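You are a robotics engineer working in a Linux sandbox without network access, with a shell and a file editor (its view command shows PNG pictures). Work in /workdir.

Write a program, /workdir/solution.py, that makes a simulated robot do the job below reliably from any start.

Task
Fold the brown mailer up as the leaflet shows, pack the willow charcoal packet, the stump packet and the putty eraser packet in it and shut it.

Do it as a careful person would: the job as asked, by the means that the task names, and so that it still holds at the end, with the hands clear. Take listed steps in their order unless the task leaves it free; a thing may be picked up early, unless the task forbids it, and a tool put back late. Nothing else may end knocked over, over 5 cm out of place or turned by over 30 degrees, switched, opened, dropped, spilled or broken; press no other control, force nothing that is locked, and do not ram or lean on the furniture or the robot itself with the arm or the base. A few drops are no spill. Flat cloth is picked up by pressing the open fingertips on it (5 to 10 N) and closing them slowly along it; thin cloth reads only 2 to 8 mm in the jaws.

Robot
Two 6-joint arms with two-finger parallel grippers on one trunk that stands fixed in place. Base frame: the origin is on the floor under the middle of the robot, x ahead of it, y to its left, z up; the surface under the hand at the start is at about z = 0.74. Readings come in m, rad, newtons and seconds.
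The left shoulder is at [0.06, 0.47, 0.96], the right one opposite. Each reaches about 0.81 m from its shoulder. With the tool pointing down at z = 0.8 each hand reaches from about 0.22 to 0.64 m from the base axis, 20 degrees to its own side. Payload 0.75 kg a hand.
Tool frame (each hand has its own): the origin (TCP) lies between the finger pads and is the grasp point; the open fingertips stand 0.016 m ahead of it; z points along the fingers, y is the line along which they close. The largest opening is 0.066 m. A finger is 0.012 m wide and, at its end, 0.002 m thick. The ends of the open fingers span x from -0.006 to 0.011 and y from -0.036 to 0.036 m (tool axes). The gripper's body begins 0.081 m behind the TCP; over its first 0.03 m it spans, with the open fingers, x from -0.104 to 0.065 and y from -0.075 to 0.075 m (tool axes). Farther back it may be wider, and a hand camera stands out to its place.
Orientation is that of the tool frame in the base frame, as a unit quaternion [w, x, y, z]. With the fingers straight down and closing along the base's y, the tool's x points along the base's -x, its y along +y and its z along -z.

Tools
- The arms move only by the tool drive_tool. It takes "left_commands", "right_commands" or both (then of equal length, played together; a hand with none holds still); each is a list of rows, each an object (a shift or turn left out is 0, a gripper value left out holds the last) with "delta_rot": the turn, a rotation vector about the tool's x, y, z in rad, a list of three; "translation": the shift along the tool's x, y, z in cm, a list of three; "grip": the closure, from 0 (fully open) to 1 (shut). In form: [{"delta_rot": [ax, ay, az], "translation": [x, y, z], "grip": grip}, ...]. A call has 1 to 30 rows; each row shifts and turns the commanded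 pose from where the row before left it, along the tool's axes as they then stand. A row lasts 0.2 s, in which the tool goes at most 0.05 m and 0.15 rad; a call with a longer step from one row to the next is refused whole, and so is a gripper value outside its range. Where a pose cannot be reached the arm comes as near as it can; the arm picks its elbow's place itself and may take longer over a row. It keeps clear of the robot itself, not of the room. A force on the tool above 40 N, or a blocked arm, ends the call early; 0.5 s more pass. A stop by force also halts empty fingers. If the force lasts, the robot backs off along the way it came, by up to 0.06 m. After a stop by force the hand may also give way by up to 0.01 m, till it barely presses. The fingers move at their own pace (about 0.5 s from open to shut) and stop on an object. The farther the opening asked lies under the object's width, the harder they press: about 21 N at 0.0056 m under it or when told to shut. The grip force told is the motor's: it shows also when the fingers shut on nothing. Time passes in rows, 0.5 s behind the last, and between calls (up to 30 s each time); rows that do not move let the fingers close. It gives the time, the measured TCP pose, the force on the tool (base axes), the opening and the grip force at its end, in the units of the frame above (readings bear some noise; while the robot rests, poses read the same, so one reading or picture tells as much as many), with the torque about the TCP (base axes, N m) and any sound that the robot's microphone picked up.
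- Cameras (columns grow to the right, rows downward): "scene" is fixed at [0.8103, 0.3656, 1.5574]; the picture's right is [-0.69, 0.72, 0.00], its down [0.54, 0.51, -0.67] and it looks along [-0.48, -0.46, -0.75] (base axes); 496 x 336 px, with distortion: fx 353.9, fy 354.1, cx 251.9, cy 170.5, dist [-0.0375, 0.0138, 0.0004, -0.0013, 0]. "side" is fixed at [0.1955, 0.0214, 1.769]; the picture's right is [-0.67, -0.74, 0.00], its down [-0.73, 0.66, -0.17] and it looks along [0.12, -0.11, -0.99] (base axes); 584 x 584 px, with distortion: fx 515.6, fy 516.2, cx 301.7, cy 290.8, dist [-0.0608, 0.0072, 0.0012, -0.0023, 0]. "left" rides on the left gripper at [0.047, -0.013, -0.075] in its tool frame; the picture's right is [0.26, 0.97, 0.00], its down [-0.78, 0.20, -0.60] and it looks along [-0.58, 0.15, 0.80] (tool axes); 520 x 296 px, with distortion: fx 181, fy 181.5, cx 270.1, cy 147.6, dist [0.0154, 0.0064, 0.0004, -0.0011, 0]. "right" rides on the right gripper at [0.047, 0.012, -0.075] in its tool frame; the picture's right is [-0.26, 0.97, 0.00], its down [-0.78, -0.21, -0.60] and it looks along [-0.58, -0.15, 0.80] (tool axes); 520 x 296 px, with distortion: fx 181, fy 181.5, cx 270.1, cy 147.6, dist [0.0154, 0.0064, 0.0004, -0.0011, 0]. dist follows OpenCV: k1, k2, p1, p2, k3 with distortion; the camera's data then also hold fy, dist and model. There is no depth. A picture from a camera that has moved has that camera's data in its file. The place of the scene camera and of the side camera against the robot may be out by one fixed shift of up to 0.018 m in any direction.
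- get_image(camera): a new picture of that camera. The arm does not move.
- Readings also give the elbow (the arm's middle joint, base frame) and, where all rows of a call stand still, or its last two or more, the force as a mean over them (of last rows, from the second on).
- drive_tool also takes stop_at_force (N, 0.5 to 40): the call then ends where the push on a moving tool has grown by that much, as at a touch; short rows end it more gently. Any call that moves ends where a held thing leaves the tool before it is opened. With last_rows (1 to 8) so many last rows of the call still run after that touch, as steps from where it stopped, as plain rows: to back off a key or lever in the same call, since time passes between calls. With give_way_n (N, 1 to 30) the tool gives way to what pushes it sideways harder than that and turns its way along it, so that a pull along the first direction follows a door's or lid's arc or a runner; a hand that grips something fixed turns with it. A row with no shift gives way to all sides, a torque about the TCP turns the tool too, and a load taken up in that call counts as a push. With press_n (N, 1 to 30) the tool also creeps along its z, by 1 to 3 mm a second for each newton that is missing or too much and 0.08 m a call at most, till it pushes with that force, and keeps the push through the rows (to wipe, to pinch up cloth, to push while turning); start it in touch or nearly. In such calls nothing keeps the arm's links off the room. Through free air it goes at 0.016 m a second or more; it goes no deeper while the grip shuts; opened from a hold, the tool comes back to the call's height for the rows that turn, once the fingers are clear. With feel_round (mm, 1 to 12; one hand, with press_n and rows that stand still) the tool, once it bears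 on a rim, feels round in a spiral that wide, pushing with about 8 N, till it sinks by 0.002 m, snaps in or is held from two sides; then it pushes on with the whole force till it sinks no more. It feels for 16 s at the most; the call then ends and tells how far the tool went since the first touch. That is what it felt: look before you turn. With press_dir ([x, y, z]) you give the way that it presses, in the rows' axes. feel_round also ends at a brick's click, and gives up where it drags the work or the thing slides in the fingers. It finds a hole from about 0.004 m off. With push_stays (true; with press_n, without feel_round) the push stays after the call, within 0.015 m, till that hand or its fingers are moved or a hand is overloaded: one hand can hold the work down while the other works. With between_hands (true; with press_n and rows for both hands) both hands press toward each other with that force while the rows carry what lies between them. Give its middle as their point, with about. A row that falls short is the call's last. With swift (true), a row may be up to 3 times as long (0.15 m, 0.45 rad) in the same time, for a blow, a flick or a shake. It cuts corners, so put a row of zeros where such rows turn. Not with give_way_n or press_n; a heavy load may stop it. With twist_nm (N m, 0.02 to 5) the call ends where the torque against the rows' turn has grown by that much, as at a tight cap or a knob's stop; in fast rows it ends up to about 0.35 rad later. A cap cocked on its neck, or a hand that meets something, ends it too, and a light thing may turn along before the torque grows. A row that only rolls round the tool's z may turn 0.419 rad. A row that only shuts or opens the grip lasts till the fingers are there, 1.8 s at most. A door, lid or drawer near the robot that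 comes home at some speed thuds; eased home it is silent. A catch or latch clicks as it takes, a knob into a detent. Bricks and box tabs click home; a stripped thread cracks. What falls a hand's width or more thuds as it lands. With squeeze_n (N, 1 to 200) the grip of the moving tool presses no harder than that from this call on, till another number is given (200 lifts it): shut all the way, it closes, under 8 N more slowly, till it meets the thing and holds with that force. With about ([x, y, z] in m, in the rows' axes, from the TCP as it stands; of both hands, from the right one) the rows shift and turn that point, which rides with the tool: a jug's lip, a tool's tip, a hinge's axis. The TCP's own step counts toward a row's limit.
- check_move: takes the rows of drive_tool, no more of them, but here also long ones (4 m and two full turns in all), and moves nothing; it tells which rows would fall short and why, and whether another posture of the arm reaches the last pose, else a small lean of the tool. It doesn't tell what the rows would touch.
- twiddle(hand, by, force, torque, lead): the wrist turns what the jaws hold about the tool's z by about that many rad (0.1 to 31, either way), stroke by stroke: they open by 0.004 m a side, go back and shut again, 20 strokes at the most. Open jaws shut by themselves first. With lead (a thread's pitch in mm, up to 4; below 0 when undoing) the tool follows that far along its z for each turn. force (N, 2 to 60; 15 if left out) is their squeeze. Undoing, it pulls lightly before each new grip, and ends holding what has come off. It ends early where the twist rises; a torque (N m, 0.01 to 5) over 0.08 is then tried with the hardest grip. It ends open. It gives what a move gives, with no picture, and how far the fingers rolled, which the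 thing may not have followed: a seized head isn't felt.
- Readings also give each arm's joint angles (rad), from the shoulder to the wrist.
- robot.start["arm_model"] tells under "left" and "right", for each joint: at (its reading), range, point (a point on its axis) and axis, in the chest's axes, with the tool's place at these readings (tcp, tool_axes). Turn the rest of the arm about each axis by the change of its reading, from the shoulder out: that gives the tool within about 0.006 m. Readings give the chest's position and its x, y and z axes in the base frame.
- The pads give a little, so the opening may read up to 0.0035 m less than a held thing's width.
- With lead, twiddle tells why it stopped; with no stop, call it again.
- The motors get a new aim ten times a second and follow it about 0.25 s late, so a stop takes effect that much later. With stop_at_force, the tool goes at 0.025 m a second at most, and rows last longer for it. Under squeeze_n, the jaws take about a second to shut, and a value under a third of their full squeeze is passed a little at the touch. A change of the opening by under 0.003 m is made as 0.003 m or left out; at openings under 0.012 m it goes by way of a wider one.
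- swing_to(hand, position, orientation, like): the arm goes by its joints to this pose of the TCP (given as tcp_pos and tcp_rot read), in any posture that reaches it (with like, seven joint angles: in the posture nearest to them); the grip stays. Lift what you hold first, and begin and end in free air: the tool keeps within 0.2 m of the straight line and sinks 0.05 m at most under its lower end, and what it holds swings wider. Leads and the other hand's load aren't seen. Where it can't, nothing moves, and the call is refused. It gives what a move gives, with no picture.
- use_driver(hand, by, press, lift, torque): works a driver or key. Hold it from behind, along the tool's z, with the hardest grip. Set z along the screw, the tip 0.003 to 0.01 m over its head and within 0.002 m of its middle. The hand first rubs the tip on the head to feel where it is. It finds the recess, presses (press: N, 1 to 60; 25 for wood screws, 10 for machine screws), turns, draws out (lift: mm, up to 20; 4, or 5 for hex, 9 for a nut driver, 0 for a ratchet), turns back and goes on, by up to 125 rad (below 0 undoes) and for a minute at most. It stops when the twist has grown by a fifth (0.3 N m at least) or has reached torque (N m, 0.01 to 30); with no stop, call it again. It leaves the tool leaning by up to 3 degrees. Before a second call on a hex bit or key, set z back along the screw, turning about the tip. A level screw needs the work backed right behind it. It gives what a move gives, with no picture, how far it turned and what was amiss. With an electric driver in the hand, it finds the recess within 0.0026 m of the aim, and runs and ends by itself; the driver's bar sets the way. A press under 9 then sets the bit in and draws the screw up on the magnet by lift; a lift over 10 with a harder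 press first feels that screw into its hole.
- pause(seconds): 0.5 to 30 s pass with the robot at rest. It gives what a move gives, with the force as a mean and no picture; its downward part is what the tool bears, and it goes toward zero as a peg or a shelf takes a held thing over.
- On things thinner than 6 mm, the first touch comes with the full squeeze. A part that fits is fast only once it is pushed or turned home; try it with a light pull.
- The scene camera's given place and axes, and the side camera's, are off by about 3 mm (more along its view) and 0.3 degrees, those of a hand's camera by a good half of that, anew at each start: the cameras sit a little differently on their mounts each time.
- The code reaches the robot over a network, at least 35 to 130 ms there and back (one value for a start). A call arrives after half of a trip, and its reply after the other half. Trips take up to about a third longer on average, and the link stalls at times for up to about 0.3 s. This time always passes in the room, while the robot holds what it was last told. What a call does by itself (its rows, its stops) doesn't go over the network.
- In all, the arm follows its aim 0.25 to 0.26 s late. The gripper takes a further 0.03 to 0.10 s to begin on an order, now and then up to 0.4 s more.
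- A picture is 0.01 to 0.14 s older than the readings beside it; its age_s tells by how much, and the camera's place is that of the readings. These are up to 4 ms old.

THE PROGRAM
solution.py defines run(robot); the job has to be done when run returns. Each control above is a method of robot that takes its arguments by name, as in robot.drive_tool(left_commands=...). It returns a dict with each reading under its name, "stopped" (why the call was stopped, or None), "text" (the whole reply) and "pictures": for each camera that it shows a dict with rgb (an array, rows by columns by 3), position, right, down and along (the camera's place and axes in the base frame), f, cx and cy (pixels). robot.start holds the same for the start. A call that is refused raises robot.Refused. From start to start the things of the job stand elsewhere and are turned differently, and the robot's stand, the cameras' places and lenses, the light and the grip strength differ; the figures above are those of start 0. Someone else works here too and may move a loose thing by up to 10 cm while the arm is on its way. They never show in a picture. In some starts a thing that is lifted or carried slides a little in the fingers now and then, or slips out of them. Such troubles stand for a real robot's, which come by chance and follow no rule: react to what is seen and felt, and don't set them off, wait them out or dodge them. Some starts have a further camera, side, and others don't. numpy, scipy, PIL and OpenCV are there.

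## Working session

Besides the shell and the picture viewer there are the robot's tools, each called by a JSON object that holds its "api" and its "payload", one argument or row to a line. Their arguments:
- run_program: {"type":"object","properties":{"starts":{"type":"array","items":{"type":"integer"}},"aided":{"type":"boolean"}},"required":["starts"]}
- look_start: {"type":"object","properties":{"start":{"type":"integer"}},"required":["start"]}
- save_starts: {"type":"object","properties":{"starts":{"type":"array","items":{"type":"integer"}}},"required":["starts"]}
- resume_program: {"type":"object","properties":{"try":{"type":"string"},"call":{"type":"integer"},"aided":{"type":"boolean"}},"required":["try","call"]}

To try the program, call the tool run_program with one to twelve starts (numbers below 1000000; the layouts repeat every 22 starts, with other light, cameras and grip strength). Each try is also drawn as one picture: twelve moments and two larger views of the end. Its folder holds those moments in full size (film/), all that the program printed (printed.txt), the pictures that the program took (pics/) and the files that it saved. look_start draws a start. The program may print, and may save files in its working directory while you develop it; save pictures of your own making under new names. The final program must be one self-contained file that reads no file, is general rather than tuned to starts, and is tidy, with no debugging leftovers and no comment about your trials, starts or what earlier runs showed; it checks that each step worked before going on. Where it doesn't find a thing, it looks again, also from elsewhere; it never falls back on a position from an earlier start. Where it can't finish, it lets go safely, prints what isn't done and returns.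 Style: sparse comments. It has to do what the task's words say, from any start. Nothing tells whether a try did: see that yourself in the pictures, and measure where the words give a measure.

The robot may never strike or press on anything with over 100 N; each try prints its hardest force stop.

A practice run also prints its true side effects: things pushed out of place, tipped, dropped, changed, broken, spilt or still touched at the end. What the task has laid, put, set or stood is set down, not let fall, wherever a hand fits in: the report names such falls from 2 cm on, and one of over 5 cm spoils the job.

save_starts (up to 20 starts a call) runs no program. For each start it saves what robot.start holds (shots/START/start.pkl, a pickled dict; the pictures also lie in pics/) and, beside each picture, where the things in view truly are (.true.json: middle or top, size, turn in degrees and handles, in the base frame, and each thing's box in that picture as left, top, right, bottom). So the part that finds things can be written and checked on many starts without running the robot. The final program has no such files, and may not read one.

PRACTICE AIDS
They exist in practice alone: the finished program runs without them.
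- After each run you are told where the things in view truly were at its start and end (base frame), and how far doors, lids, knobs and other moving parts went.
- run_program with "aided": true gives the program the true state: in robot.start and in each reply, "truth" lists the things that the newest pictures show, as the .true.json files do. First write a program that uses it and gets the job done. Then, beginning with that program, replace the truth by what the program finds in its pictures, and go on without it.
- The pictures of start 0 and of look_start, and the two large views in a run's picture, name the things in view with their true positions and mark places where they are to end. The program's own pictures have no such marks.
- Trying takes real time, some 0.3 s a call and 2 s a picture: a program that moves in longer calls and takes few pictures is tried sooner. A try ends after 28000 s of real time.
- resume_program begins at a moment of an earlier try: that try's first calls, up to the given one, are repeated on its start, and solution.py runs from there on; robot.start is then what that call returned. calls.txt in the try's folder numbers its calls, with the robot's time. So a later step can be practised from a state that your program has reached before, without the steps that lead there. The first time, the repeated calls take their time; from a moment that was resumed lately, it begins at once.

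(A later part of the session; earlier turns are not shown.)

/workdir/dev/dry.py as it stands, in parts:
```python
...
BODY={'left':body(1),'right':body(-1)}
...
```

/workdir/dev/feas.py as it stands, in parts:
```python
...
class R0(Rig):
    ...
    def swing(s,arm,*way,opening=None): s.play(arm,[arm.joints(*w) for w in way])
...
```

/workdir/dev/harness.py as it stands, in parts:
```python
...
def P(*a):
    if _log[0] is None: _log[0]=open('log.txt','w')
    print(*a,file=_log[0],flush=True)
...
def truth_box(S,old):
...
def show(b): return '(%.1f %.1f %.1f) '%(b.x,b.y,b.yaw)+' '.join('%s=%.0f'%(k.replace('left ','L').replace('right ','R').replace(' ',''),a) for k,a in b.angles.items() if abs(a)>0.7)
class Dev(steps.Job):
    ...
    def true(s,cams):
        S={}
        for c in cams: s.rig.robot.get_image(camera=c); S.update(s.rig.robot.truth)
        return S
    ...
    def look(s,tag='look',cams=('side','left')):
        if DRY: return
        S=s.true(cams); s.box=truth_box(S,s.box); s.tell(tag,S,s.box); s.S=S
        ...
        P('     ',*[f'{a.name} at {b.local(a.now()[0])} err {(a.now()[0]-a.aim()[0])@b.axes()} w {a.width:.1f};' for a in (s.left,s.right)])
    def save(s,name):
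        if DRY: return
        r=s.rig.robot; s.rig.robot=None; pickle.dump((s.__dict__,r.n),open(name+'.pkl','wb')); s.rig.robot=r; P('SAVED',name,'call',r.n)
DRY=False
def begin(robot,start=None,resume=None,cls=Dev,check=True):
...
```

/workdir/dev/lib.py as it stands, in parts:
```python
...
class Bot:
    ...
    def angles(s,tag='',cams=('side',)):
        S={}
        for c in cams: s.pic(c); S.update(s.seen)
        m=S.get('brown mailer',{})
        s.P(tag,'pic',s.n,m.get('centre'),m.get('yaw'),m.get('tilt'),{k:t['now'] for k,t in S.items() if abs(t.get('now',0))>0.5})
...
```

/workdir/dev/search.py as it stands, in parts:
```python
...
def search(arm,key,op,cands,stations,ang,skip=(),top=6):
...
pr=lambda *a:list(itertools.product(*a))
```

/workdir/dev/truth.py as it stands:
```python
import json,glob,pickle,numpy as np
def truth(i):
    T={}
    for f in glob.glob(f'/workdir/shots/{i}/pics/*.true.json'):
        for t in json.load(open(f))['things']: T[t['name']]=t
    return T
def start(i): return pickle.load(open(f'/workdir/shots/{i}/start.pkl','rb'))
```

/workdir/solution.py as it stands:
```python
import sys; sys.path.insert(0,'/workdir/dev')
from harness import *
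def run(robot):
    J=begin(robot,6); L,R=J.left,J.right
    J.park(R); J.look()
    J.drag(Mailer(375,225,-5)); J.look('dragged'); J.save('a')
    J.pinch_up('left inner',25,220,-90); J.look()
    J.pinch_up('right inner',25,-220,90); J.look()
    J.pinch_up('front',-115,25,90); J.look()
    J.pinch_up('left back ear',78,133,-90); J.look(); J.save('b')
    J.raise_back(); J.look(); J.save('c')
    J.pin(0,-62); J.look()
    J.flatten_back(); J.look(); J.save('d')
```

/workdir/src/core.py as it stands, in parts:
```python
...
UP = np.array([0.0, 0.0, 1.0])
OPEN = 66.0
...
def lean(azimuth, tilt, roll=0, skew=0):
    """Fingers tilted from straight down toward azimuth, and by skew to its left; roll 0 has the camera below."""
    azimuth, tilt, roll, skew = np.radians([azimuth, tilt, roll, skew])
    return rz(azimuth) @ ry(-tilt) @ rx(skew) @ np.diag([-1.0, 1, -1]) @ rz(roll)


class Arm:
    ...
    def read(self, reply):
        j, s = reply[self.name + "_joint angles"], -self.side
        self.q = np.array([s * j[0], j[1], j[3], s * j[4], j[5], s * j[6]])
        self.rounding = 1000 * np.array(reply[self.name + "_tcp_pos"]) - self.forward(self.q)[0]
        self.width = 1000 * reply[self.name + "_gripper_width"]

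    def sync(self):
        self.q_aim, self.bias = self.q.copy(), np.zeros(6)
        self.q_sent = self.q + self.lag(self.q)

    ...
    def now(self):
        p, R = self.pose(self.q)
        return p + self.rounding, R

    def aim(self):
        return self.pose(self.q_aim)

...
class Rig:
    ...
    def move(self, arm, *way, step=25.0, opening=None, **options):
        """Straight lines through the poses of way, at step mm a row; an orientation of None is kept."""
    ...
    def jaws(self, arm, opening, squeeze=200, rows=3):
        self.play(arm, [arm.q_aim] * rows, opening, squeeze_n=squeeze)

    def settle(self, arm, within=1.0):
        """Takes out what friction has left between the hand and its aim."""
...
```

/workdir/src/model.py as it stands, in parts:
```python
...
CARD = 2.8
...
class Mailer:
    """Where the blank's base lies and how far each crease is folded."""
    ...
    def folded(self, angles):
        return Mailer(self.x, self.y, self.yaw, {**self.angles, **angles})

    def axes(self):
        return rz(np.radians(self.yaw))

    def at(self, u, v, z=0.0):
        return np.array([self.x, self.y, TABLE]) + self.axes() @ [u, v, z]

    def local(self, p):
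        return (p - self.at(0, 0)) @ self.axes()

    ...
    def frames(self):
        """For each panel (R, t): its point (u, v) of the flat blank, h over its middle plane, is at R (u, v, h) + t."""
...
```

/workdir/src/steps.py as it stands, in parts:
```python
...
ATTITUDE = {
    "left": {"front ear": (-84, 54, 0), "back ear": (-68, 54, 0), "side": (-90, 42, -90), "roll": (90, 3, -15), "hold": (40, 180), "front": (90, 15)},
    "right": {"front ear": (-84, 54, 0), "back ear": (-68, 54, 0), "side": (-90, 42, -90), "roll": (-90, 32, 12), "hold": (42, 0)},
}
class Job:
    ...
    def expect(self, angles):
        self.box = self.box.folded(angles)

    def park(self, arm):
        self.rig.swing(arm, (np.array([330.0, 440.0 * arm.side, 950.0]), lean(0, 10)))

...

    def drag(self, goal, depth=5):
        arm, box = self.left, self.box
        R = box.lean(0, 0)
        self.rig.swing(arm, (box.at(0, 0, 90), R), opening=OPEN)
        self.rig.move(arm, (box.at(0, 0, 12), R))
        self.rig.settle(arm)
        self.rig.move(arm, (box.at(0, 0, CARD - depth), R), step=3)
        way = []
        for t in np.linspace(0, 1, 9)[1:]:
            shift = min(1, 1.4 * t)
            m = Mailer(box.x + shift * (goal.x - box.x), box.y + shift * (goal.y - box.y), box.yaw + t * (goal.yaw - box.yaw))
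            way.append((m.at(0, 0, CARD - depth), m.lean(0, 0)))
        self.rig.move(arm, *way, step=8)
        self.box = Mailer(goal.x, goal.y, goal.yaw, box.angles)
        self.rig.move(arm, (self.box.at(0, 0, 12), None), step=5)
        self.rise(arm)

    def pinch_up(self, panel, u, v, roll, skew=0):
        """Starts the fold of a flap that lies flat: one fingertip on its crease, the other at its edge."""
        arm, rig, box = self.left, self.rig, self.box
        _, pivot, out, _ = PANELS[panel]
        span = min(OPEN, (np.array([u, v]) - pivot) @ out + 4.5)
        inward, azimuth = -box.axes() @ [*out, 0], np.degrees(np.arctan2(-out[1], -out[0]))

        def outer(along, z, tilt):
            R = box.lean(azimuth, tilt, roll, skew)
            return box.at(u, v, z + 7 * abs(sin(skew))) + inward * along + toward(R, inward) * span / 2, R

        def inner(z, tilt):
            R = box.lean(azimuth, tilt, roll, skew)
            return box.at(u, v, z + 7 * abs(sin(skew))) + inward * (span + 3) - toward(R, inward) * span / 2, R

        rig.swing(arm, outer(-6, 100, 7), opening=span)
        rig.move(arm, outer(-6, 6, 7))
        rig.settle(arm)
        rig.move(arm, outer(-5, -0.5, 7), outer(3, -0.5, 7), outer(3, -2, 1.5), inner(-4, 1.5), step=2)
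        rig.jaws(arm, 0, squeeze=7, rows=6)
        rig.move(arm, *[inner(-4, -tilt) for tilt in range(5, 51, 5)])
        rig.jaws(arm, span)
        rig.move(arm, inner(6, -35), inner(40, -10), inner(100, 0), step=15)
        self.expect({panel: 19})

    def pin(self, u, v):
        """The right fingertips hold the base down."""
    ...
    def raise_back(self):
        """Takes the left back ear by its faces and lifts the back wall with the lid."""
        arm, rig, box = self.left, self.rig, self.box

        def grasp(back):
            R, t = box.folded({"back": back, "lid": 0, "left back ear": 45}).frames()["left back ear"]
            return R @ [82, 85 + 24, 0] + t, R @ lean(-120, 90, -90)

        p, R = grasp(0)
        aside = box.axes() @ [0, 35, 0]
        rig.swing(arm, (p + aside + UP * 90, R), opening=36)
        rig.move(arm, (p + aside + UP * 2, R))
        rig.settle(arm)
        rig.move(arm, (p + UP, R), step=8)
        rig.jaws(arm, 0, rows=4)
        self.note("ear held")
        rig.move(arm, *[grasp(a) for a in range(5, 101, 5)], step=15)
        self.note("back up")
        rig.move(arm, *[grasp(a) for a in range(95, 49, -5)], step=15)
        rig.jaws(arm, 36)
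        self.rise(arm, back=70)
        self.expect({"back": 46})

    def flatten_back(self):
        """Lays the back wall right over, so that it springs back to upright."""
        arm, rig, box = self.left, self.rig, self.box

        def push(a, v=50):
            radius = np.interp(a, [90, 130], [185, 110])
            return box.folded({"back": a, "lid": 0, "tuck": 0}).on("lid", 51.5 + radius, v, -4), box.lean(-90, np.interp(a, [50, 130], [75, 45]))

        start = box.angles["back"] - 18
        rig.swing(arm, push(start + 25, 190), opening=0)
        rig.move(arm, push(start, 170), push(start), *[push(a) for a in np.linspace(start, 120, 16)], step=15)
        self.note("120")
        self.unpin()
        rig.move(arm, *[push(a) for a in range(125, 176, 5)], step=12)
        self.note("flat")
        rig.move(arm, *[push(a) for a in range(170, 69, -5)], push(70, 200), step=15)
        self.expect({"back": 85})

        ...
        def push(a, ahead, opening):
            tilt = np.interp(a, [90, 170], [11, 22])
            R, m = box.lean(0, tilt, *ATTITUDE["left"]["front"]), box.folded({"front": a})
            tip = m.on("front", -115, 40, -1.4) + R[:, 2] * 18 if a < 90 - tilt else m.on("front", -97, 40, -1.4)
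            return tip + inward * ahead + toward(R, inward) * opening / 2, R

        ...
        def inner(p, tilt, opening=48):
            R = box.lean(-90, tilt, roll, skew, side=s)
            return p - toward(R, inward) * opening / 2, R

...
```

```bash
cd /workdir; python3 - <<'E'
s=open('src/steps.py').read()
s=s.replace('''            R, t = box.folded({"back": back, "lid": 0, "left back ear": 45}).frames()["left back ear"]
            return R @ [82, 85 + 24, 0] + t, R @ lean(-120, 90, -90)
''','''            ear, skew, roll, skew2 = ATTITUDE["left"]["lift"]
            R, t = box.folded({"back": back, "lid": 0, "left back ear": ear}).frames()["left back ear"]
            return R @ [82, 85 + 24, 0] + t, R @ lean(-90 - skew, 90, roll)
''').replace('"front": (90, 15)','"front": (90, 15), "lift": (45, 30, 90, 0)')
open('src/steps.py','w').write(s)
E
cat > /tmp/s.py <<'E'
import sys; sys.path[:0]=['/workdir/dev']
from search import *
ST=[(375,225,-5),(350,270,-8),(385,215,0)]
search('left','lift',lambda J:J.raise_back(),pr((35,40,45,50,55,60),(0,10,20,30,40),(90,-90),(0,)),ST,{},skip=('left back ear','back','lid','tuck','left wing','right wing'),top=14)
E
python3 /tmp/s.py
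```

```text
left lift 27
   0 (35, 40, 90, 0) [30. 20.  1.  6.] 0 
   0 (50, 0, 90, 0) [31. 24.  3.  9.] 0 
   0 (60, 20, 90, 0) [15.  4. 41. 25.] 0 
   0 (60, 30, 90, 0) [12.  1. 51. 25.] 0 
   -3 (40, 40, 90, 0) [26. 17.  8.  8.] -3 table
   -3 (45, 40, 90, 0) [22. 13. 13.  9.] -3 table
   -4 (50, 40, 90, 0) [18. 10. 18. 11.] -4 table
   -5 (55, 40, 90, 0) [13.  6. 22. 12.] -5 table
   -27 (35, 30, 90, 0) [38. 24. 24. 16.] -27 table
   -28 (40, 30, 90, 0) [33. 20. 31. 18.] -28 table
   -29 (45, 30, 90, 0) [28. 16. 37. 20.] -29 table
   -29 (50, 30, 90, 0) [23. 12. 43. 22.] -29 table
   -30 (55, 30, 90, 0) [18.  8. 47. 24.] -30 table
   -50 (35, 20, 90, 0) [43. 27. 43. 26.] -50 table
```

```bash
cd /workdir; cat > /tmp/s.py <<'E'
import sys; sys.path[:0]=['/workdir/dev']
from search import *
def raw(arm,p,R):
    w = p - arm.shift - R @ FINGERTIP - R[:, 2] * HAND - arm.shoulder; d=np.linalg.norm(w)
    q0 = np.arctan2(w[1], w[0]); q1 = np.arctan2(np.hypot(w[0], w[1]), w[2]) - ELBOW_SKEW
    q1 -= np.arccos((UPPER_ARM ** 2 + d * d - FOREARM ** 2) / (2 * UPPER_ARM * d))
    q2 = np.pi + ELBOW_SKEW - np.arccos((UPPER_ARM ** 2 + FOREARM ** 2 - d * d) / (2 * UPPER_ARM * FOREARM))
    M = (rz(q0) @ ry(q1 + q2 - np.pi / 2)).T @ R @ FLANGE.T
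    return np.degrees([q0, q1, q2, np.arctan2(M[1, 0], -M[2, 0]), np.arccos(np.clip(M[0, 0], -1, 1)),np.arctan2(M[0, 1], M[0, 2])])
L=Arm('left',st); box=Mailer(375,225,-5)
for ear,skew in ((45,30),(45,10),(60,20),(30,30)):
  for roll in (-90,90):
    print(ear,skew,roll)
    for back in (0,25,50,75,100):
        R,t=box.folded({'back':back,'left back ear':ear}).frames()['left back ear']; p=R@[82,109,0]+t; Rh=R@lean(-90-skew,90,roll)
        X=BODY['left'][0]@Rh.T+p
        print('  ',back,raw(L,p,Rh).round(),'z %.0f'%(X[:,2].min()-TABLE))
E
python3 /tmp/s.py
```

```text
45 30 -90
   0 [ -3.  58.  68. -37.  93.  26.] z 11
   25 [ -3.  41.  94. -41.  67.  48.] z 55
   50 [ -2.  29. 117. -62.  45.  82.] z 68
   75 [  -2.   27.  135. -108.   42.  143.] z 45
   100 [  -1.   39.  144. -135.   70. -170.] z 3
45 30 90
   0 [  -3.   57.   71.  -36.   92. -153.] z 17
   25 [  -3.   40.   96.  -41.   66. -131.] z 54
   50 [ -2.  29. 119. -63.  44. -96.] z 52
   75 [  -1.   28.  136. -109.   43.  -34.] z 10
   100 [   0.   41.  144. -135.   71.   12.] z -40
45 10 -90
   0 [ -1.  45.  92. -47.  69.  36.] z 28
   25 [  0.  34. 112. -65.  51.  71.] z 44
   50 [   2.   31.  129. -100.   49.  122.] z 43
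   75 [   3.   39.  139. -123.   69.  167.] z 9
   100 [   4.   57.  137. -126.   95. -162.] z -31
45 10 90
   0 [  -0.   44.   94.  -47.   68. -143.] z 30
   25 [   1.   34.  114.  -66.   51. -107.] z 38
   50 [   2.   32.  130. -101.   49.  -56.] z 5
   75 [   3.   41.  139. -123.   69.  -12.] z -39
   100 [   5.   58.  136. -126.   95.   19.] z -83
60 20 -90
   0 [ -7.  47.  81. -30.  76.  17.] z 52
   25 [ -8.  30. 108. -41.  46.  39.] z 82
   50 [ -9.  22. 130. -92.  26. 100.] z 73
   75 [ -10.   29.  145. -149.   52.  168.] z 33
   100 [ -11.   52.  147. -158.   96. -168.] z -17
60 20 90
   0 [  -7.   45.   84.  -30.   75. -162.] z 57
   25 [  -8.   30.  110.  -41.   45. -140.] z 80
   50 [ -8.  22. 132. -95.  27. -76.] z 48
   75 [ -10.   30.  146. -149.   54.  -11.] z -8
   100 [ -11.   54.  146. -157.   97.   13.] z -66
30 30 -90
   0 [  0.  65.  64. -45. 100.  36.] z -19
   25 [  1.  49.  87. -47.  79.  60.] z 22
   50 [  2.  37. 108. -59.  60.  91.] z 44
   75 [  4.  32. 125. -85.  52. 135.] z 38
   100 [   6.   38.  136. -111.   63. -177.] z 7
30 30 90
   0 [   1.   63.   67.  -45.   99. -143.] z -15
   25 [   1.   48.   89.  -47.   78. -118.] z 19
   50 [  3.  37. 109. -59.  60. -87.] z 27
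   75 [  4.  33. 126. -85.  52. -43.] z -0
   100 [   7.   39.  135. -110.   63.    4.] z -35
```

```bash
cd /workdir; python3 - <<'E'
s=open('src/steps.py').read()
s=s.replace('''            ear, skew, roll, skew2 = ATTITUDE["left"]["lift"]
''','').replace('"left back ear": ear}','"left back ear": 45}').replace('lean(-90 - skew, 90, roll)','lean(-120, 90, -90)').replace(', "lift": (45, 30, 90, 0)','')
s=s.replace('range(5, 101, 5)], step=15)','range(5, 81, 5)], step=15)').replace('range(95, 49, -5)], step=15)','range(75, 39, -5)], step=15)').replace('self.expect({"back": 46})','self.expect({"back": 36})')
open('src/steps.py','w').write(s)
E
python3 dev/dry.py 6
```

```text
6 drag  |  | touches base,left outer,left top,left inner,left back ear
7 pinch_up  |  | touches left inner,left outer,left top
8 pinch_up  |  | touches right inner,right outer,right top
9 pinch_up  |  | touches front,base
10 pinch_up  |  | touches left back ear,back
11 raise_back  | table 12 rail; leaflet 16 [ 82. 137.  20.]; -q4 17  | touches left back ear
12 pin  | q4 16  | touches base
time 111Traceback (most recent call last):
  File "/workdir/dev/dry.py", line 89, in <module>
    try: runpy.run_path(a[0] if a else '/workdir/solution.py')['run'](F)
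         ~~~~~~~~~~~~~~~~~~~~~~~~~~~~~~~~~~~~~~~~~~~~~~~~~~~~~~~~~~~~^^^
  File "/workdir/solution.py", line 13, in run
    J.flatten_back(); J.look(); J.save('d')
    ~~~~~~~~~~~~~~^^
  File "/workdir/src/steps.py", line 125, in flatten_back
    rig.move(arm, push(start, 170), push(start), *[push(a) for a in np.linspace(start, 120, 16)], step=15)
    ~~~~~~~~^^^^^^^^^^^^^^^^^^^^^^^^^^^^^^^^^^^^^^^^^^^^^^^^^^^^^^^^^^^^^^^^^^^^^^^^^^^^^^^^^^^^^^^^^^^^^^
  File "/workdir/src/core.py", line 171, in move
    joints += [arm.joints(p0 + (p - p0) * k / n, R0 @ turn(spin * k / n)) for k in range(1, n + 1)]
               ~~~~~~~~~~^^^^^^^^^^^^^^^^^^^^^^^^^^^^^^^^^^^^^^^^^^^^^^^^
  File "/workdir/src/core.py", line 119, in joints
    raise Trouble(f"the {self.name} arm cannot reach {np.round(p)} with its joints at {np.round(q, 2)}")
core.Trouble: the left arm cannot reach [599. 386. 830.] with its joints at [ 0.2  1.2  0.7 -1.2  1.8  2. ]
```

```bash
cd /workdir; python3 - <<'E'
s=open('src/steps.py').read()
s=s.replace('''            radius = np.interp(a, [90, 130], [185, 110])
''','''            radius, azimuth, tilt, roll, low = ATTITUDE["left"]["lay"]
            radius = np.interp(a, [90, 130], [radius, 110])
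''').replace('box.lean(-90, np.interp(a, [50, 130], [75, 45]))','box.lean(azimuth, np.interp(a, [50, 130], [tilt, low]), roll)').replace('"front": (90, 15)','"front": (90, 15), "lay": (180, -85, 70, 0, 45)').replace('box.angles["back"] - 18','box.angles["back"] - 12').replace('push(start + 25, 190)','push(start + 20, 150)').replace('push(start, 170)','push(start, 120)')
open('src/steps.py','w').write(s)
E
cat > /tmp/s.py <<'E'
import sys; sys.path[:0]=['/workdir/dev']
from search import *
ST=[(375,225,-5),(350,270,-8),(385,215,0)]
search('left','lay',lambda J:J.flatten_back(),pr((175,185),(-95,-90,-85,-80,-70),(55,65,75),(0,-45,45),(45,55)),ST,{'back':36},skip=('back','lid','tuck','left wing','right wing'),top=14)
E
python3 /tmp/s.py
```

```text
left lay 96
   35 (175, -85, 55, -45, 45) [35. 56. 43. 36.] 38 rail>left inner
   35 (185, -85, 55, -45, 45) [35. 56. 38. 35.] 38 rail>left inner
   33 (175, -80, 55, -45, 45) [33. 53. 51. 40.] 38 rail>left inner
   33 (175, -80, 65, -45, 45) [33. 53. 40. 36.] 38 rail>left inner
   33 (185, -80, 55, -45, 45) [33. 53. 48. 39.] 38 rail>left inner
   33 (185, -80, 65, -45, 45) [33. 53. 36. 35.] 38 rail>left inner
   32 (175, -90, 55, -45, 45) [36. 58. 33. 32.] 38 rail>left inner
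   30 (175, -85, 65, -45, 45) [35. 56. 30. 32.] 38 rail>left inner
   28 (175, -70, 55, -45, 45) [28. 48. 67. 48.] 39 table
   28 (175, -70, 65, -45, 45) [28. 48. 56. 44.] 39 table
   28 (175, -70, 75, -45, 45) [28. 48. 42. 40.] 31 table
   28 (185, -70, 55, -45, 45) [28. 48. 64. 48.] 39 table
   28 (185, -70, 65, -45, 45) [28. 48. 54. 44.] 39 table
   28 (185, -70, 75, -45, 45) [28. 48. 40. 39.] 35 table
```

```bash
cd /workdir; sed -i 's/"lay": (180, -85, 70, 0, 45)/"lay": (182, -85, 65, -30, 45)/' src/steps.py; python3 dev/dry.py 6
```

```text
6 drag  |  | touches base,left outer,left top,left inner,left back ear
7 pinch_up  |  | touches left inner,left outer,left top
8 pinch_up  |  | touches right inner,right outer,right top
9 pinch_up  |  | touches front,base
10 pinch_up  |  | touches left back ear,back
11 raise_back  | table 12 rail; leaflet 16 [ 82. 137.  20.]; -q4 17  | touches left back ear
12 pin  | q4 16  | touches base
13 flatten_back  | leaflet 13 [219. 120.  72.]; cam>left wing 10 [219.  50.  72.] | touches tuck
13 flatten_back/unpin  | q4 16  | touches base
time 136
```

{"api": "run_program", "payload": {
  "starts": [6],
  "aided": true
}}

```text
start 6: the program crashed; ended at 44 s after 44 calls; force stops 0; side effects: none; picture: runs/021_start6/film.png
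truly, at the start (base frame, m): brown mailer middle [0.311, 0.045, 0.741], turned -90.0 degrees; willow charcoal packet middle [0.506, -0.397, 0.766], turned -151.0 degrees; brown mailer inside top [0.315, 0.045, 0.743], turned -90.0 degrees; stump packet middle [0.464, -0.323, 0.766], turned -151.0 degrees; putty eraser packet middle [0.422, -0.249, 0.766], turned -151.0 degrees; brown mailer front wall middle [0.229, 0.045, 0.741], turned to 0.0 degrees (shut 90.0, open 0.0); brown mailer right front ear middle [0.23, -0.063, 0.741], turned to -0.0 degrees (shut 90.0, open 0.0); brown mailer right outer wall middle [0.311, -0.075, 0.741], turned to -0.0 degrees (shut 90.0, open 0.0); brown mailer right wall top middle [0.311, -0.11, 0.741], turned to -0.0 degrees (shut 90.0, open 0.0); brown mailer back wall middle [0.395, 0.044, 0.741], turned to -0.0 degrees (shut 90.0, open 0.0); brown mailer right back ear middle [0.393, -0.063, 0.741], turned to 0.0 degrees (shut 90.0, open 0.0); brown mailer right inner wall middle [0.311, -0.144, 0.741], turned to -0.0 degrees (shut 90.0, open 0.0); brown mailer left front ear middle [0.23, 0.152, 0.741], turned to -0.0 degrees (shut 90.0, open 0.0); brown mailer left outer wall middle [0.311, 0.165, 0.741], turned to -0.0 degrees (shut 90.0, open 0.0); brown mailer left back ear middle [0.393, 0.152, 0.741], turned to 0.0 degrees (shut 90.0, open 0.0); brown mailer lid middle [0.476, 0.044, 0.741], turned to -0.0 degrees (shut 90.0, open 0.0)
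truly, at the end (base frame, m): brown mailer middle [0.335, 0.137, 0.742], turned -103.0 degrees; willow charcoal packet middle [0.506, -0.397, 0.766], turned -151.0 degrees; brown mailer inside top [0.339, 0.136, 0.743], turned -103.0 degrees; stump packet middle [0.464, -0.323, 0.766], turned -151.0 degrees; putty eraser packet middle [0.422, -0.249, 0.766], turned -151.0 degrees; brown mailer left inner wall middle [0.379, 0.32, 0.75], turned to 15.1 degrees (shut 90.0, open 0.0); brown mailer left wall top middle [0.371, 0.288, 0.742], turned to -1.0 degrees (shut 90.0, open 0.0); brown mailer left outer wall middle [0.363, 0.254, 0.742], turned to 0.4 degrees (shut 90.0, open 0.0); brown mailer left back ear middle [0.439, 0.223, 0.742], turned to 0.0 degrees (shut 90.0, open 0.0); brown mailer left front ear middle [0.281, 0.261, 0.742], turned to -0.0 degrees (shut 90.0, open 0.0); brown mailer left lid wing middle [0.518, 0.196, 0.742], turned to 0.0 degrees (shut 90.0, open 0.0); brown mailer back wall middle [0.416, 0.118, 0.742], turned to -0.2 degrees (shut 90.0, open 0.0); brown mailer front wall middle [0.254, 0.157, 0.742], turned to 0.2 degrees (shut 90.0, open 0.0); brown mailer lid middle [0.495, 0.099, 0.742], turned to 0.1 degrees (shut 90.0, open 0.0); goods board middle [0.464, -0.323, 0.749], turned -151.0 degrees; brown mailer tuck flap middle [0.57, 0.081, 0.742], turned to 0.0 degrees (shut 90.0, open 0.0)
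truly, parts that move: brown mailer front wall turns from 90 (shut) to 0 (open) degrees: 0 at the start, 0 to 0.2 on the way, 0.2 at the end; brown mailer right front ear turns from 90 (shut) to 0 (open) degrees: -0 at the start, -0 to -0 on the way, 0 at the end; brown mailer right outer wall turns from 90 (shut) to 0 (open) degrees: -0 at the start, -0 to -0 on the way, 0 at the end; brown mailer right wall top turns from 90 (shut) to 0 (open) degrees: -0 at the start, -0 to -0 on the way, -0 at the end; brown mailer back wall turns from 90 (shut) to 0 (open) degrees: -0 at the start, -0.2 to -0 on the way, -0.2 at the end; brown mailer right back ear turns from 90 (shut) to 0 (open) degrees: 0 at the start, 0 to 0 on the way, 0 at the end; brown mailer right inner wall turns from 90 (shut) to 0 (open) degrees: -0 at the start, -0 to -0 on the way, -0 at the end; brown mailer left front ear turns from 90 (shut) to 0 (open) degrees: -0 at the start, -0 to -0 on the way, -0 at the end
Traceback (most recent call last):
  File "solution.py", line 8, in run
    J.pinch_up('right inner',25,-220,90); J.look()
    ~~~~~~~~~~^^^^^^^^^^^^^^^^^^^^^^^^^^
  File "/workdir/src/steps.py", line 65, in pinch_up
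    rig.swing(arm, outer(-6, 100, 7), opening=span)
    ~~~~~~~~~^^^^^^^^^^^^^^^^^^^^^^^^^^^^^^^^^^^^^^
  File "/workdir/src/core.py", line 181, in swing
    q = arm.joints(p, R)
  File "/workdir/src/core.py", line 110, in joints
    raise Trouble(f"the {self.name} arm cannot reach {np.round(p)}")
core.Trouble: the left arm cannot reach [314. -57. 844.]
```

```bash
cd /workdir; d=$(ls -d runs/* | tail -1); echo $d; cat $d/log.txt; ls $d $d/pics | head -80
```

```text
runs/021_start6
look #4 t2 (311.3 44.7 -0.1)  z 0.741 tilt 0
dragged #22 t19 (337.8 145.8 -13.4)  z 0.741 tilt 0
SAVED a call 22
look #44 t43 (334.8 137.0 -13.5) Ltop=-1 Linner=15 z 0.742 tilt 0
runs/021_start6:
a.pkl
calls.txt
film
film.png
log.txt
pics
printed.txt
solution.py

runs/021_start6/pics:
000_left.json
000_left.png
000_right.json
000_right.png
000_scene.json
000_scene.png
000_side.json
000_side.png
003_side.json
003_side.png
004_left.json
004_left.png
023_side.json
023_side.png
024_left.json
024_left.png
049_side.json
049_side.png
050_left.json
050_left.png
```

View /workdir/runs/021_start6/film.png

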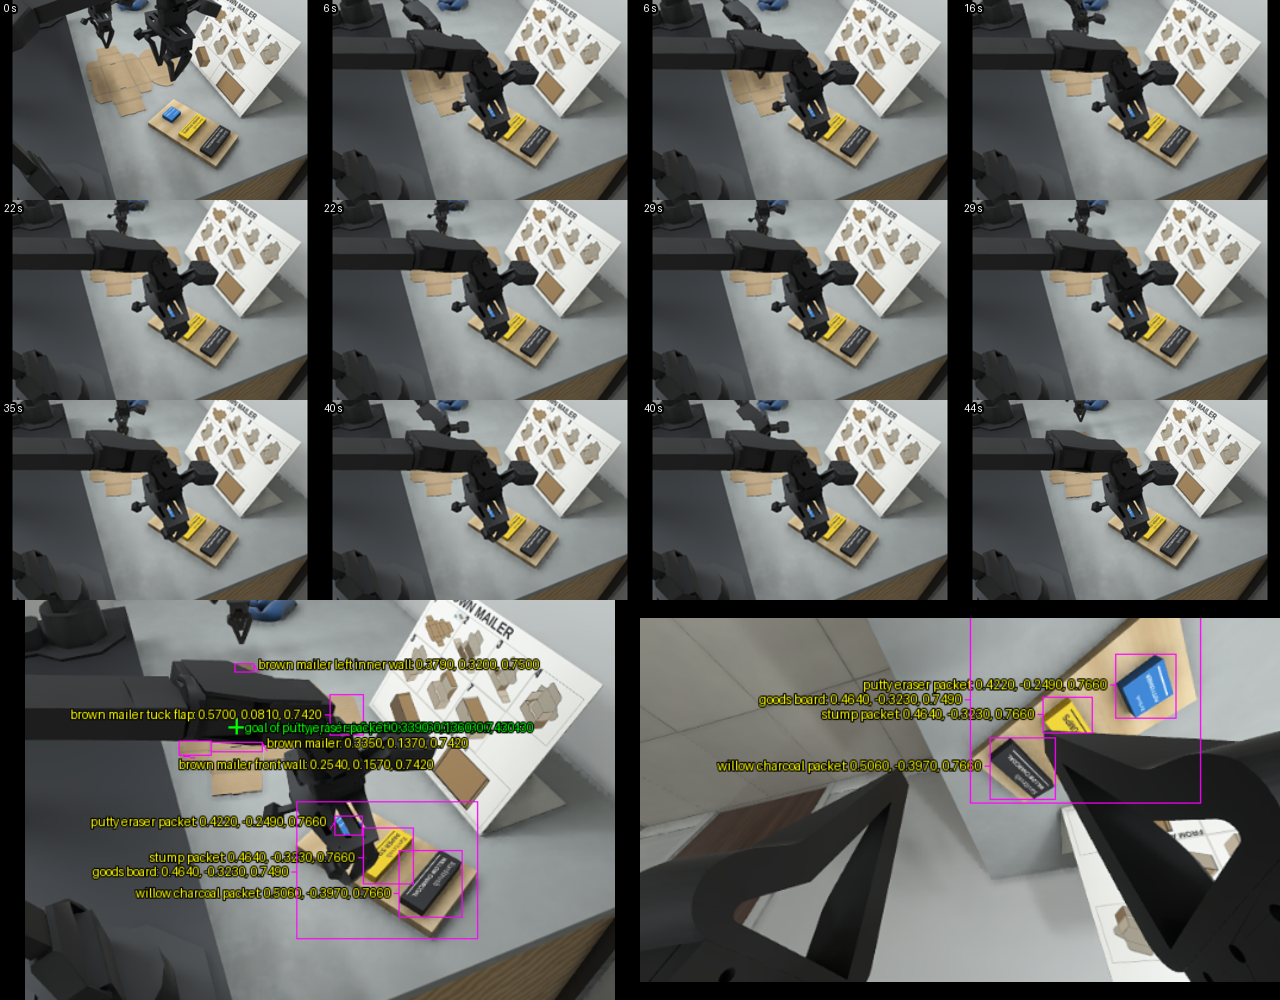

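```bash
cd /workdir; cut -c1-260 runs/021_start6/calls.txt | sed -n 1,26p
```

```text
1 0.1 s check_move
2 1.5 s drive_tool
3 1.6 s get_image
4 1.7 s get_image
5 1.8 s check_move
6 3.2 s drive_tool
7 3.3 s check_move
8 4.7 s drive_tool
9 4.7 s check_move
10 5.8 s drive_tool
11 5.8 s check_move
12 6.8 s drive_tool
13 6.9 s check_move
14 8.7 s drive_tool
15 8.8 s check_move
16 15.6 s drive_tool
17 15.7 s check_move
18 16.9 s drive_tool
19 17.0 s check_move
20 18.8 s drive_tool
21 18.9 s get_image
22 19.0 s get_image
23 19.1 s check_move
24 20.5 s drive_tool
25 20.6 s check_move
26 22.0 s drive_tool
```

```bash
cd /workdir; cat > solution.py <<'E'
import sys; sys.path.insert(0,'/workdir/dev')
from harness import *
def run(robot):
    J=begin(robot,6,check=False); L,R=J.left,J.right; rig=J.rig
    rig.swing(R,(np.array([250.,-600,1000]),lean(-30,10))); J.look(cams=('side',))
    for mode,val,dv in (('depth',5,20),('depth',10,20),('press',3,20),('press',6,-20),('depth',2,-20)):
        box=J.box; Rh=box.lean(0,0); P(mode,val)
        rig.swing(L,(box.at(0,0,60),Rh),opening=OPEN); rig.move(L,(box.at(0,0,12),Rh)); rig.settle(L)
        d=val if mode=='depth' else 2
        rig.move(L,(box.at(0,0,CARD-d),Rh),step=3)
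        for k in range(1,4):
            o={'press_n':val} if mode=='press' else {}
            rig.move(L,(box.at(0,dv*k,CARD-d),Rh),step=7,**o); f=rig.robot.last['left_contact_force']
            b=truth_box(J.true(('side',)),box); P('   cmd',dv*k,'hand',box.local(L.now()[0]),'box',box.local(b.at(0,0))[:2],'%.1f'%(b.yaw-box.yaw),'F',f)
        p,_=L.now(); L.sync(); rig.move(L,(p+UP*60,Rh)); J.look(cams=('side',))
E
```

```text
(no output)
```

{"api": "run_program", "payload": {
  "starts": [6],
  "aided": true
}}

```text
start 6: the program ran to its end; ended at 55 s after 66 calls; force stops 0; side effects: none; picture: runs/022_start6/film.png
truly, at the start (base frame, m): brown mailer middle [0.311, 0.045, 0.741], turned -90.0 degrees; willow charcoal packet middle [0.506, -0.397, 0.766], turned -151.0 degrees; brown mailer inside top [0.315, 0.045, 0.743], turned -90.0 degrees; stump packet middle [0.464, -0.323, 0.766], turned -151.0 degrees; putty eraser packet middle [0.422, -0.249, 0.766], turned -151.0 degrees; brown mailer front wall middle [0.229, 0.045, 0.741], turned to 0.0 degrees (shut 90.0, open 0.0); brown mailer right front ear middle [0.23, -0.063, 0.741], turned to -0.0 degrees (shut 90.0, open 0.0); brown mailer right outer wall middle [0.311, -0.075, 0.741], turned to -0.0 degrees (shut 90.0, open 0.0); brown mailer right wall top middle [0.311, -0.11, 0.741], turned to -0.0 degrees (shut 90.0, open 0.0); brown mailer back wall middle [0.395, 0.044, 0.741], turned to -0.0 degrees (shut 90.0, open 0.0); brown mailer right back ear middle [0.393, -0.063, 0.741], turned to 0.0 degrees (shut 90.0, open 0.0); brown mailer right inner wall middle [0.311, -0.144, 0.741], turned to -0.0 degrees (shut 90.0, open 0.0); brown mailer left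 front ear middle [0.23, 0.152, 0.741], turned to -0.0 degrees (shut 90.0, open 0.0); brown mailer left outer wall middle [0.311, 0.165, 0.741], turned to -0.0 degrees (shut 90.0, open 0.0); brown mailer left back ear middle [0.393, 0.152, 0.741], turned to 0.0 degrees (shut 90.0, open 0.0); brown mailer lid middle [0.476, 0.044, 0.741], turned to -0.0 degrees (shut 90.0, open 0.0)
truly, at the end (base frame, m): brown mailer middle [0.319, 0.082, 0.741], turned -93.0 degrees; willow charcoal packet middle [0.506, -0.397, 0.766], turned -151.0 degrees; brown mailer inside top [0.323, 0.082, 0.743], turned -93.0 degrees; stump packet middle [0.464, -0.323, 0.766], turned -151.0 degrees; putty eraser packet middle [0.422, -0.249, 0.766], turned -151.0 degrees; brown mailer back wall middle [0.402, 0.078, 0.741], turned to -0.0 degrees (shut 90.0, open 0.0); brown mailer front wall middle [0.236, 0.087, 0.742], turned to 0.0 degrees (shut 90.0, open 0.0); brown mailer right outer wall middle [0.313, -0.037, 0.742], turned to 0.0 degrees (shut 90.0, open 0.0); brown mailer right back ear middle [0.395, -0.029, 0.742], turned to 0.0 degrees (shut 90.0, open 0.0); brown mailer right front ear middle [0.232, -0.021, 0.742], turned to 0.0 degrees (shut 90.0, open 0.0); brown mailer right wall top middle [0.311, -0.072, 0.742], turned to 0.0 degrees (shut 90.0, open 0.0); brown mailer left outer wall middle [0.325, 0.202, 0.741], turned to -0.0 degrees (shut 90.0, open 0.0); brown mailer left back ear middle [0.406, 0.186, 0.742], turned to 0.0 degrees (shut 90.0, open 0.0); brown mailer left front ear middle [0.243, 0.194, 0.742], turned to 0.0 degrees (shut 90.0, open 0.0); brown mailer right inner wall middle [0.309, -0.106, 0.742], turned to -0.0 degrees (shut 90.0, open 0.0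); brown mailer lid middle [0.483, 0.074, 0.741], turned to 0.0 degrees (shut 90.0, open 0.0)
truly, parts that move: brown mailer front wall turns from 90 (shut) to 0 (open) degrees: 0 at the start, 0 to 0 on the way, 0 at the end; brown mailer right front ear turns from 90 (shut) to 0 (open) degrees: -0 at the start, -0 to -0 on the way, 0 at the end; brown mailer right outer wall turns from 90 (shut) to 0 (open) degrees: -0 at the start, -0 to -0 on the way, 0 at the end; brown mailer right wall top turns from 90 (shut) to 0 (open) degrees: -0 at the start, -0 to -0 on the way, 0 at the end; brown mailer back wall turns from 90 (shut) to 0 (open) degrees: -0 at the start, -0 to -0 on the way, -0 at the end; brown mailer right back ear turns from 90 (shut) to 0 (open) degrees: 0 at the start, 0 to 0 on the way, 0 at the end; brown mailer right inner wall turns from 90 (shut) to 0 (open) degrees: -0 at the start, -0 to -0 on the way, -0 at the end; brown mailer left front ear turns from 90 (shut) to 0 (open) degrees: -0 at the start, -0 to -0 on the way, 0 at the end
```

```bash
cd /workdir; d=$(ls -d runs/* | tail -1); echo $d; cat $d/log.txt
```

```text
runs/022_start6
look #2 t2 (311.3 44.6 -0.1)  z 0.741 tilt 0
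depth 5
   cmd 20 hand [-0.7 12.3  3.4] box [-0.8 10.3] -0.7 F [8.5, -13.4, -0.9]
   cmd 40 hand [-0.4 32.7  3.4] box [-1.3 25.2] -1.7 F [7.0, -13.6, -1.9]
   cmd 60 hand [-0.7 53.   3.2] box [-1.8 40.1] -2.8 F [7.7, -13.7, -1.6]
look #14 t13 (309.6 85.0 -2.9)  z 0.741 tilt 0
depth 10
   cmd 20 hand [0.1 9.4 3.7] box [-0.1 10. ] -0.6 F [5.8, -12.7, 2.9]
   cmd 40 hand [ 0.7 27.8  4. ] box [ 0.4 26.4] -1.3 F [6.5, -12.8, 1.4]
   cmd 60 hand [ 1.3 47.7  3.6] box [ 0.4 44.2] -2.2 F [5.2, -10.5, 5.3]
look #26 t23 (312.4 130.1 -5.1)  z 0.741 tilt 0
press 3
   cmd 20 hand [ 0.5 12.6  3.3] box [0.3 9.1] -0.7 F [6.3, -10.7, -0.3]
   cmd 40 hand [ 0.9 28.1  3.4] box [ 0.6 22.4] -1.3 F [5.3, -11.7, 5.9]
   cmd 60 hand [ 2.5 43.7  3.8] box [ 2.  36.6] -2.0 F [4.0, -11.5, 11.2]
look #40 t34 (318.1 168.5 -7.2)  z 0.742 tilt 0
press 6
   cmd -20 hand [  2.9 -15.7   2.4] box [  3.9 -13.6] 1.0 F [-5.6, 10.3, 12.6]
   cmd -40 hand [  5.8 -33.9   2.8] box [  6.8 -31. ] 1.5 F [-5.1, 10.8, 9.8]
   cmd -60 hand [  5.9 -54.3   3. ] box [  7.7 -50. ] 2.2 F [-5.0, 12.8, 11.1]
look #54 t46 (319.2 117.8 -5.1)  z 0.742 tilt 0
depth 2
   cmd -20 hand [  3.3 -17.3   2.8] box [  2.4 -13.3] 0.9 F [-7.5, 11.4, 6.5]
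   cmd -40 hand [  4.6 -37.7   2.7] box [  3.3 -25.2] 1.6 F [-6.1, 12.4, 6.5]
   cmd -60 hand [  4.3 -58.2   2.9] box [  3.1 -35.4] 2.3 F [-6.5, 12.2, 5.1]
look #66 t55 (318.7 82.5 -2.9)  z 0.741 tilt 0
```

```bash
cd /workdir
python3 - <<'E'
s=open('src/steps.py').read()
s=s.replace('def drag(self, goal, depth=5)','def drag(self, goal, depth=12)').replace('(np.array([330.0, 440.0 * arm.side, 950.0]), lean(0, 10))','(np.array([260.0, 600.0 * arm.side, 960.0]), lean(30 * arm.side, 10))')
open('src/steps.py','w').write(s)
E
cat > solution.py <<'E'
import sys; sys.path.insert(0,'/workdir/dev')
from harness import *
def run(robot):
    J=begin(robot,6); L,R=J.left,J.right
    J.park(R); J.look()
    J.drag(Mailer(375,225,-5)); J.look('dragged')
    J.drag(Mailer(375,235,-5)); J.look('dragged'); J.save('a')
    J.pinch_up('left inner',25,220,-90); J.look()
    J.pinch_up('right inner',25,-220,90); J.look()
    J.pinch_up('front',-115,25,90); J.look()
    J.pinch_up('left back ear',78,133,-90); J.look(); J.save('b')
    J.raise_back(); J.look(); J.save('c')
    J.pin(0,-62); J.look()
    J.flatten_back(); J.look(); J.save('d')
E
```

```text
(no output)
```

{"api": "run_program", "payload": {
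  "starts": [6],
  "aided": true
}}

```text
start 6: the program crashed; ended at 163 s after 156 calls; force stops 0; side effects: mailer is still touched; picture: runs/023_start6/film.png
truly, at the start (base frame, m): brown mailer middle [0.311, 0.045, 0.741], turned -90.0 degrees; willow charcoal packet middle [0.506, -0.397, 0.766], turned -151.0 degrees; brown mailer inside top [0.315, 0.045, 0.743], turned -90.0 degrees; stump packet middle [0.464, -0.323, 0.766], turned -151.0 degrees; putty eraser packet middle [0.422, -0.249, 0.766], turned -151.0 degrees; brown mailer front wall middle [0.229, 0.045, 0.741], turned to 0.0 degrees (shut 90.0, open 0.0); brown mailer right front ear middle [0.23, -0.063, 0.741], turned to -0.0 degrees (shut 90.0, open 0.0); brown mailer right outer wall middle [0.311, -0.075, 0.741], turned to -0.0 degrees (shut 90.0, open 0.0); brown mailer right wall top middle [0.311, -0.11, 0.741], turned to -0.0 degrees (shut 90.0, open 0.0); brown mailer back wall middle [0.395, 0.044, 0.741], turned to -0.0 degrees (shut 90.0, open 0.0); brown mailer right back ear middle [0.393, -0.063, 0.741], turned to 0.0 degrees (shut 90.0, open 0.0); brown mailer right inner wall middle [0.311, -0.144, 0.741], turned to -0.0 degrees (shut 90.0, open 0.0); brown mailer left front ear middle [0.23, 0.152, 0.741], turned to -0.0 degrees (shut 90.0, open 0.0); brown mailer left outer wall middle [0.311, 0.165, 0.741], turned to -0.0 degrees (shut 90.0, open 0.0); brown mailer left back ear middle [0.393, 0.152, 0.741], turned to 0.0 degrees (shut 90.0, open 0.0); brown mailer lid middle [0.476, 0.044, 0.741], turned to -0.0 degrees (shut 90.0, open 0.0)
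truly, at the end (base frame, m): brown mailer middle [0.386, 0.217, 0.741], turned -98.0 degrees; willow charcoal packet middle [0.506, -0.397, 0.766], turned -151.0 degrees; brown mailer inside top [0.389, 0.217, 0.743], turned -98.0 degrees; stump packet middle [0.464, -0.323, 0.766], turned -151.0 degrees; putty eraser packet middle [0.422, -0.249, 0.766], turned -151.0 degrees; brown mailer right outer wall middle [0.369, 0.098, 0.742], turned to 0.0 degrees (shut 90.0, open 0.0); brown mailer right wall top middle [0.364, 0.064, 0.742], turned to 0.5 degrees (shut 90.0, open 0.0); brown mailer right front ear middle [0.292, 0.122, 0.752], turned to 0.0 degrees (shut 90.0, open 0.0); brown mailer right back ear middle [0.451, 0.099, 0.742], turned to 0.0 degrees (shut 90.0, open 0.0); brown mailer front wall middle [0.306, 0.229, 0.753], turned to 20.8 degrees (shut 90.0, open 0.0); brown mailer back wall middle [0.468, 0.206, 0.742], turned to 0.0 degrees (shut 90.0, open 0.0); brown mailer right inner wall middle [0.359, 0.03, 0.742], turned to 0.0 degrees (shut 90.0, open 0.0); brown mailer left back ear middle [0.481, 0.312, 0.742], turned to 0.1 degrees (shut 90.0, open 0.0); brown mailer left inner wall middle [0.412, 0.402, 0.753], turned to 21.0 degrees (shut 90.0, open 0.0); brown mailer left wall top middle [0.407, 0.371, 0.742], turned to 0.5 degrees (shut 90.0, open 0.0); brown mailer left outer wall middle [0.402, 0.336, 0.742], turned to 0.0 degrees (shut 90.0, open 0.0)
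truly, parts that move: brown mailer front wall turns from 90 (shut) to 0 (open) degrees: 0 at the start, 0 to 51 on the way, 20.8 at the end; brown mailer right front ear turns from 90 (shut) to 0 (open) degrees: -0 at the start, -0 to -0 on the way, 0 at the end; brown mailer right outer wall turns from 90 (shut) to 0 (open) degrees: -0 at the start, -0 to -0 on the way, 0 at the end; brown mailer right wall top turns from 90 (shut) to 0 (open) degrees: -0 at the start, -0 to 0.5 on the way, 0.5 at the end; brown mailer back wall turns from 90 (shut) to 0 (open) degrees: -0 at the start, -0 to -0 on the way, 0 at the end; brown mailer right back ear turns from 90 (shut) to 0 (open) degrees: 0 at the start, 0 to 0 on the way, 0 at the end; brown mailer right inner wall turns from 90 (shut) to 0 (open) degrees: -0 at the start, -0 to 0.1 on the way, 0 at the end; brown mailer left front ear turns from 90 (shut) to 0 (open) degrees: -0 at the start, -0 to -0 on the way, 0 at the end
Traceback (most recent call last):
  File "solution.py", line 14, in run
    J.flatten_back(); J.look(); J.save('d')
    ~~~~~~~~~~~~~~^^
  File "/workdir/src/steps.py", line 125, in flatten_back
    rig.swing(arm, push(start + 20, 150), opening=0)
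    ~~~~~~~~~^^^^^^^^^^^^^^^^^^^^^^^^^^^^^^^^^^^^^^^
  File "/workdir/src/core.py", line 181, in swing
    q = arm.joints(p, R)
  File "/workdir/src/core.py", line 110, in joints
    raise Trouble(f"the {self.name} arm cannot reach {np.round(p)}")
core.Trouble: the left arm cannot reach [637. 333. 763.]
```

```bash
cd /workdir; d=$(ls -d runs/* | tail -1); echo $d; cat $d/log.txt
```

```text
runs/023_start6
look #4 t2 (311.3 44.6 -0.1)  z 0.741 tilt 0
dragged #20 t19 (369.7 201.8 -8.6)  z 0.742 tilt 0
dragged #38 t32 (374.8 227.3 -9.3)  z 0.741 tilt 0
SAVED a call 38
look #58 t56 (373.5 222.9 -8.9) Linner=21 z 0.742 tilt 0
look #80 t82 (374.3 221.5 -8.5) Linner=21 z 0.742 tilt 0
look #100 t106 (382.3 219.7 -7.9) front=21 Linner=21 z 0.742 tilt 0
look #118 t130 (382.8 212.8 -8.0) front=21 Linner=21 z 0.742 tilt 0
SAVED b call 118
  ear held #130 t139 (382.8 212.8 -8.0) front=21 Linner=21 z 0.742 tilt 0
      left at [ 80.7 100.8  20.2] err [-1.3 -1.1  0.8] w 0.0; right at [  -6.9 -821.4  219. ] err [ 1.4  0.6 -1. ] w 65.9;
  back up #134 t143 (382.8 212.7 -8.0) front=21 Linner=21 z 0.742 tilt 0
      left at [ 35.5 104.1  32.6] err [-4.6  2.1 -1.8] w 0.0; right at [  -6.5 -821.4  219. ] err [ 1.4  0.6 -1. ] w 65.9;
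look #142 t149 (382.8 212.8 -8.0) front=21 Linner=21 z 0.742 tilt 0
SAVED c call 142
look #156 t163 (385.6 217.3 -8.1) front=21 Linner=21 z 0.741 tilt 0
```

```bash
cd /workdir; python3 - <<'E'
s=open('src/steps.py').read()
s=s.replace('''        rig.move(arm, outer(-5, -0.5, 7), outer(3, -0.5, 7), outer(3, -2, 1.5), inner(-4, 1.5), step=2)
        rig.jaws(arm, 0, squeeze=7, rows=6)
        rig.move(arm, *[inner(-4, -tilt) for tilt in range(5, 51, 5)])
''','''        rig.move(arm, outer(-5, -0.5, 7), step=2)
        self.tips("down")
        rig.move(arm, outer(3, -0.5, 7), step=2)
        self.tips("pushed")
        rig.move(arm, outer(3, -2, 1.5), inner(-4, 1.5), step=2)
        self.tips("pressed")
        rig.jaws(arm, 0, squeeze=7, rows=6)
        self.tips("squeezed")
        rig.move(arm, *[inner(-4, -tilt) for tilt in range(5, 21, 5)])
        self.tips("20")
        rig.move(arm, *[inner(-4, -tilt) for tilt in range(25, 51, 5)])
        self.tips("50")
''')
open('src/steps.py','w').write(s)
s=open('dev/harness.py').read()
s=s.replace('''    def save(s,name):''','''    def tips(s,tag,arm=None,cams=('left',)):
        if DRY or not s.notes: return
        a=arm or s.left; S=s.true(cams); b=truth_box(S,s.box); p,R=a.now(); T=[b.local(p+k*R[:,1]*a.width/2) for k in (1,-1)]
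        P('   ',tag,'#%d'%s.rig.robot.n,show(b),'tips',*T,'w %.1f'%a.width,'err',(p-a.aim()[0])@b.axes())
    def save(s,name):''')
open('dev/harness.py','w').write(s)
E
cat > solution.py <<'E'
import sys; sys.path.insert(0,'/workdir/dev')
from harness import *
def run(robot):
    J=begin(robot,resume='023_start6/a',check=False); L,R=J.left,J.right
    J.pinch_up('right inner',25,-220,90); J.look()
    J.pinch_up('left back ear',78,133,-90); J.look()
E
```

```text
(no output)
```

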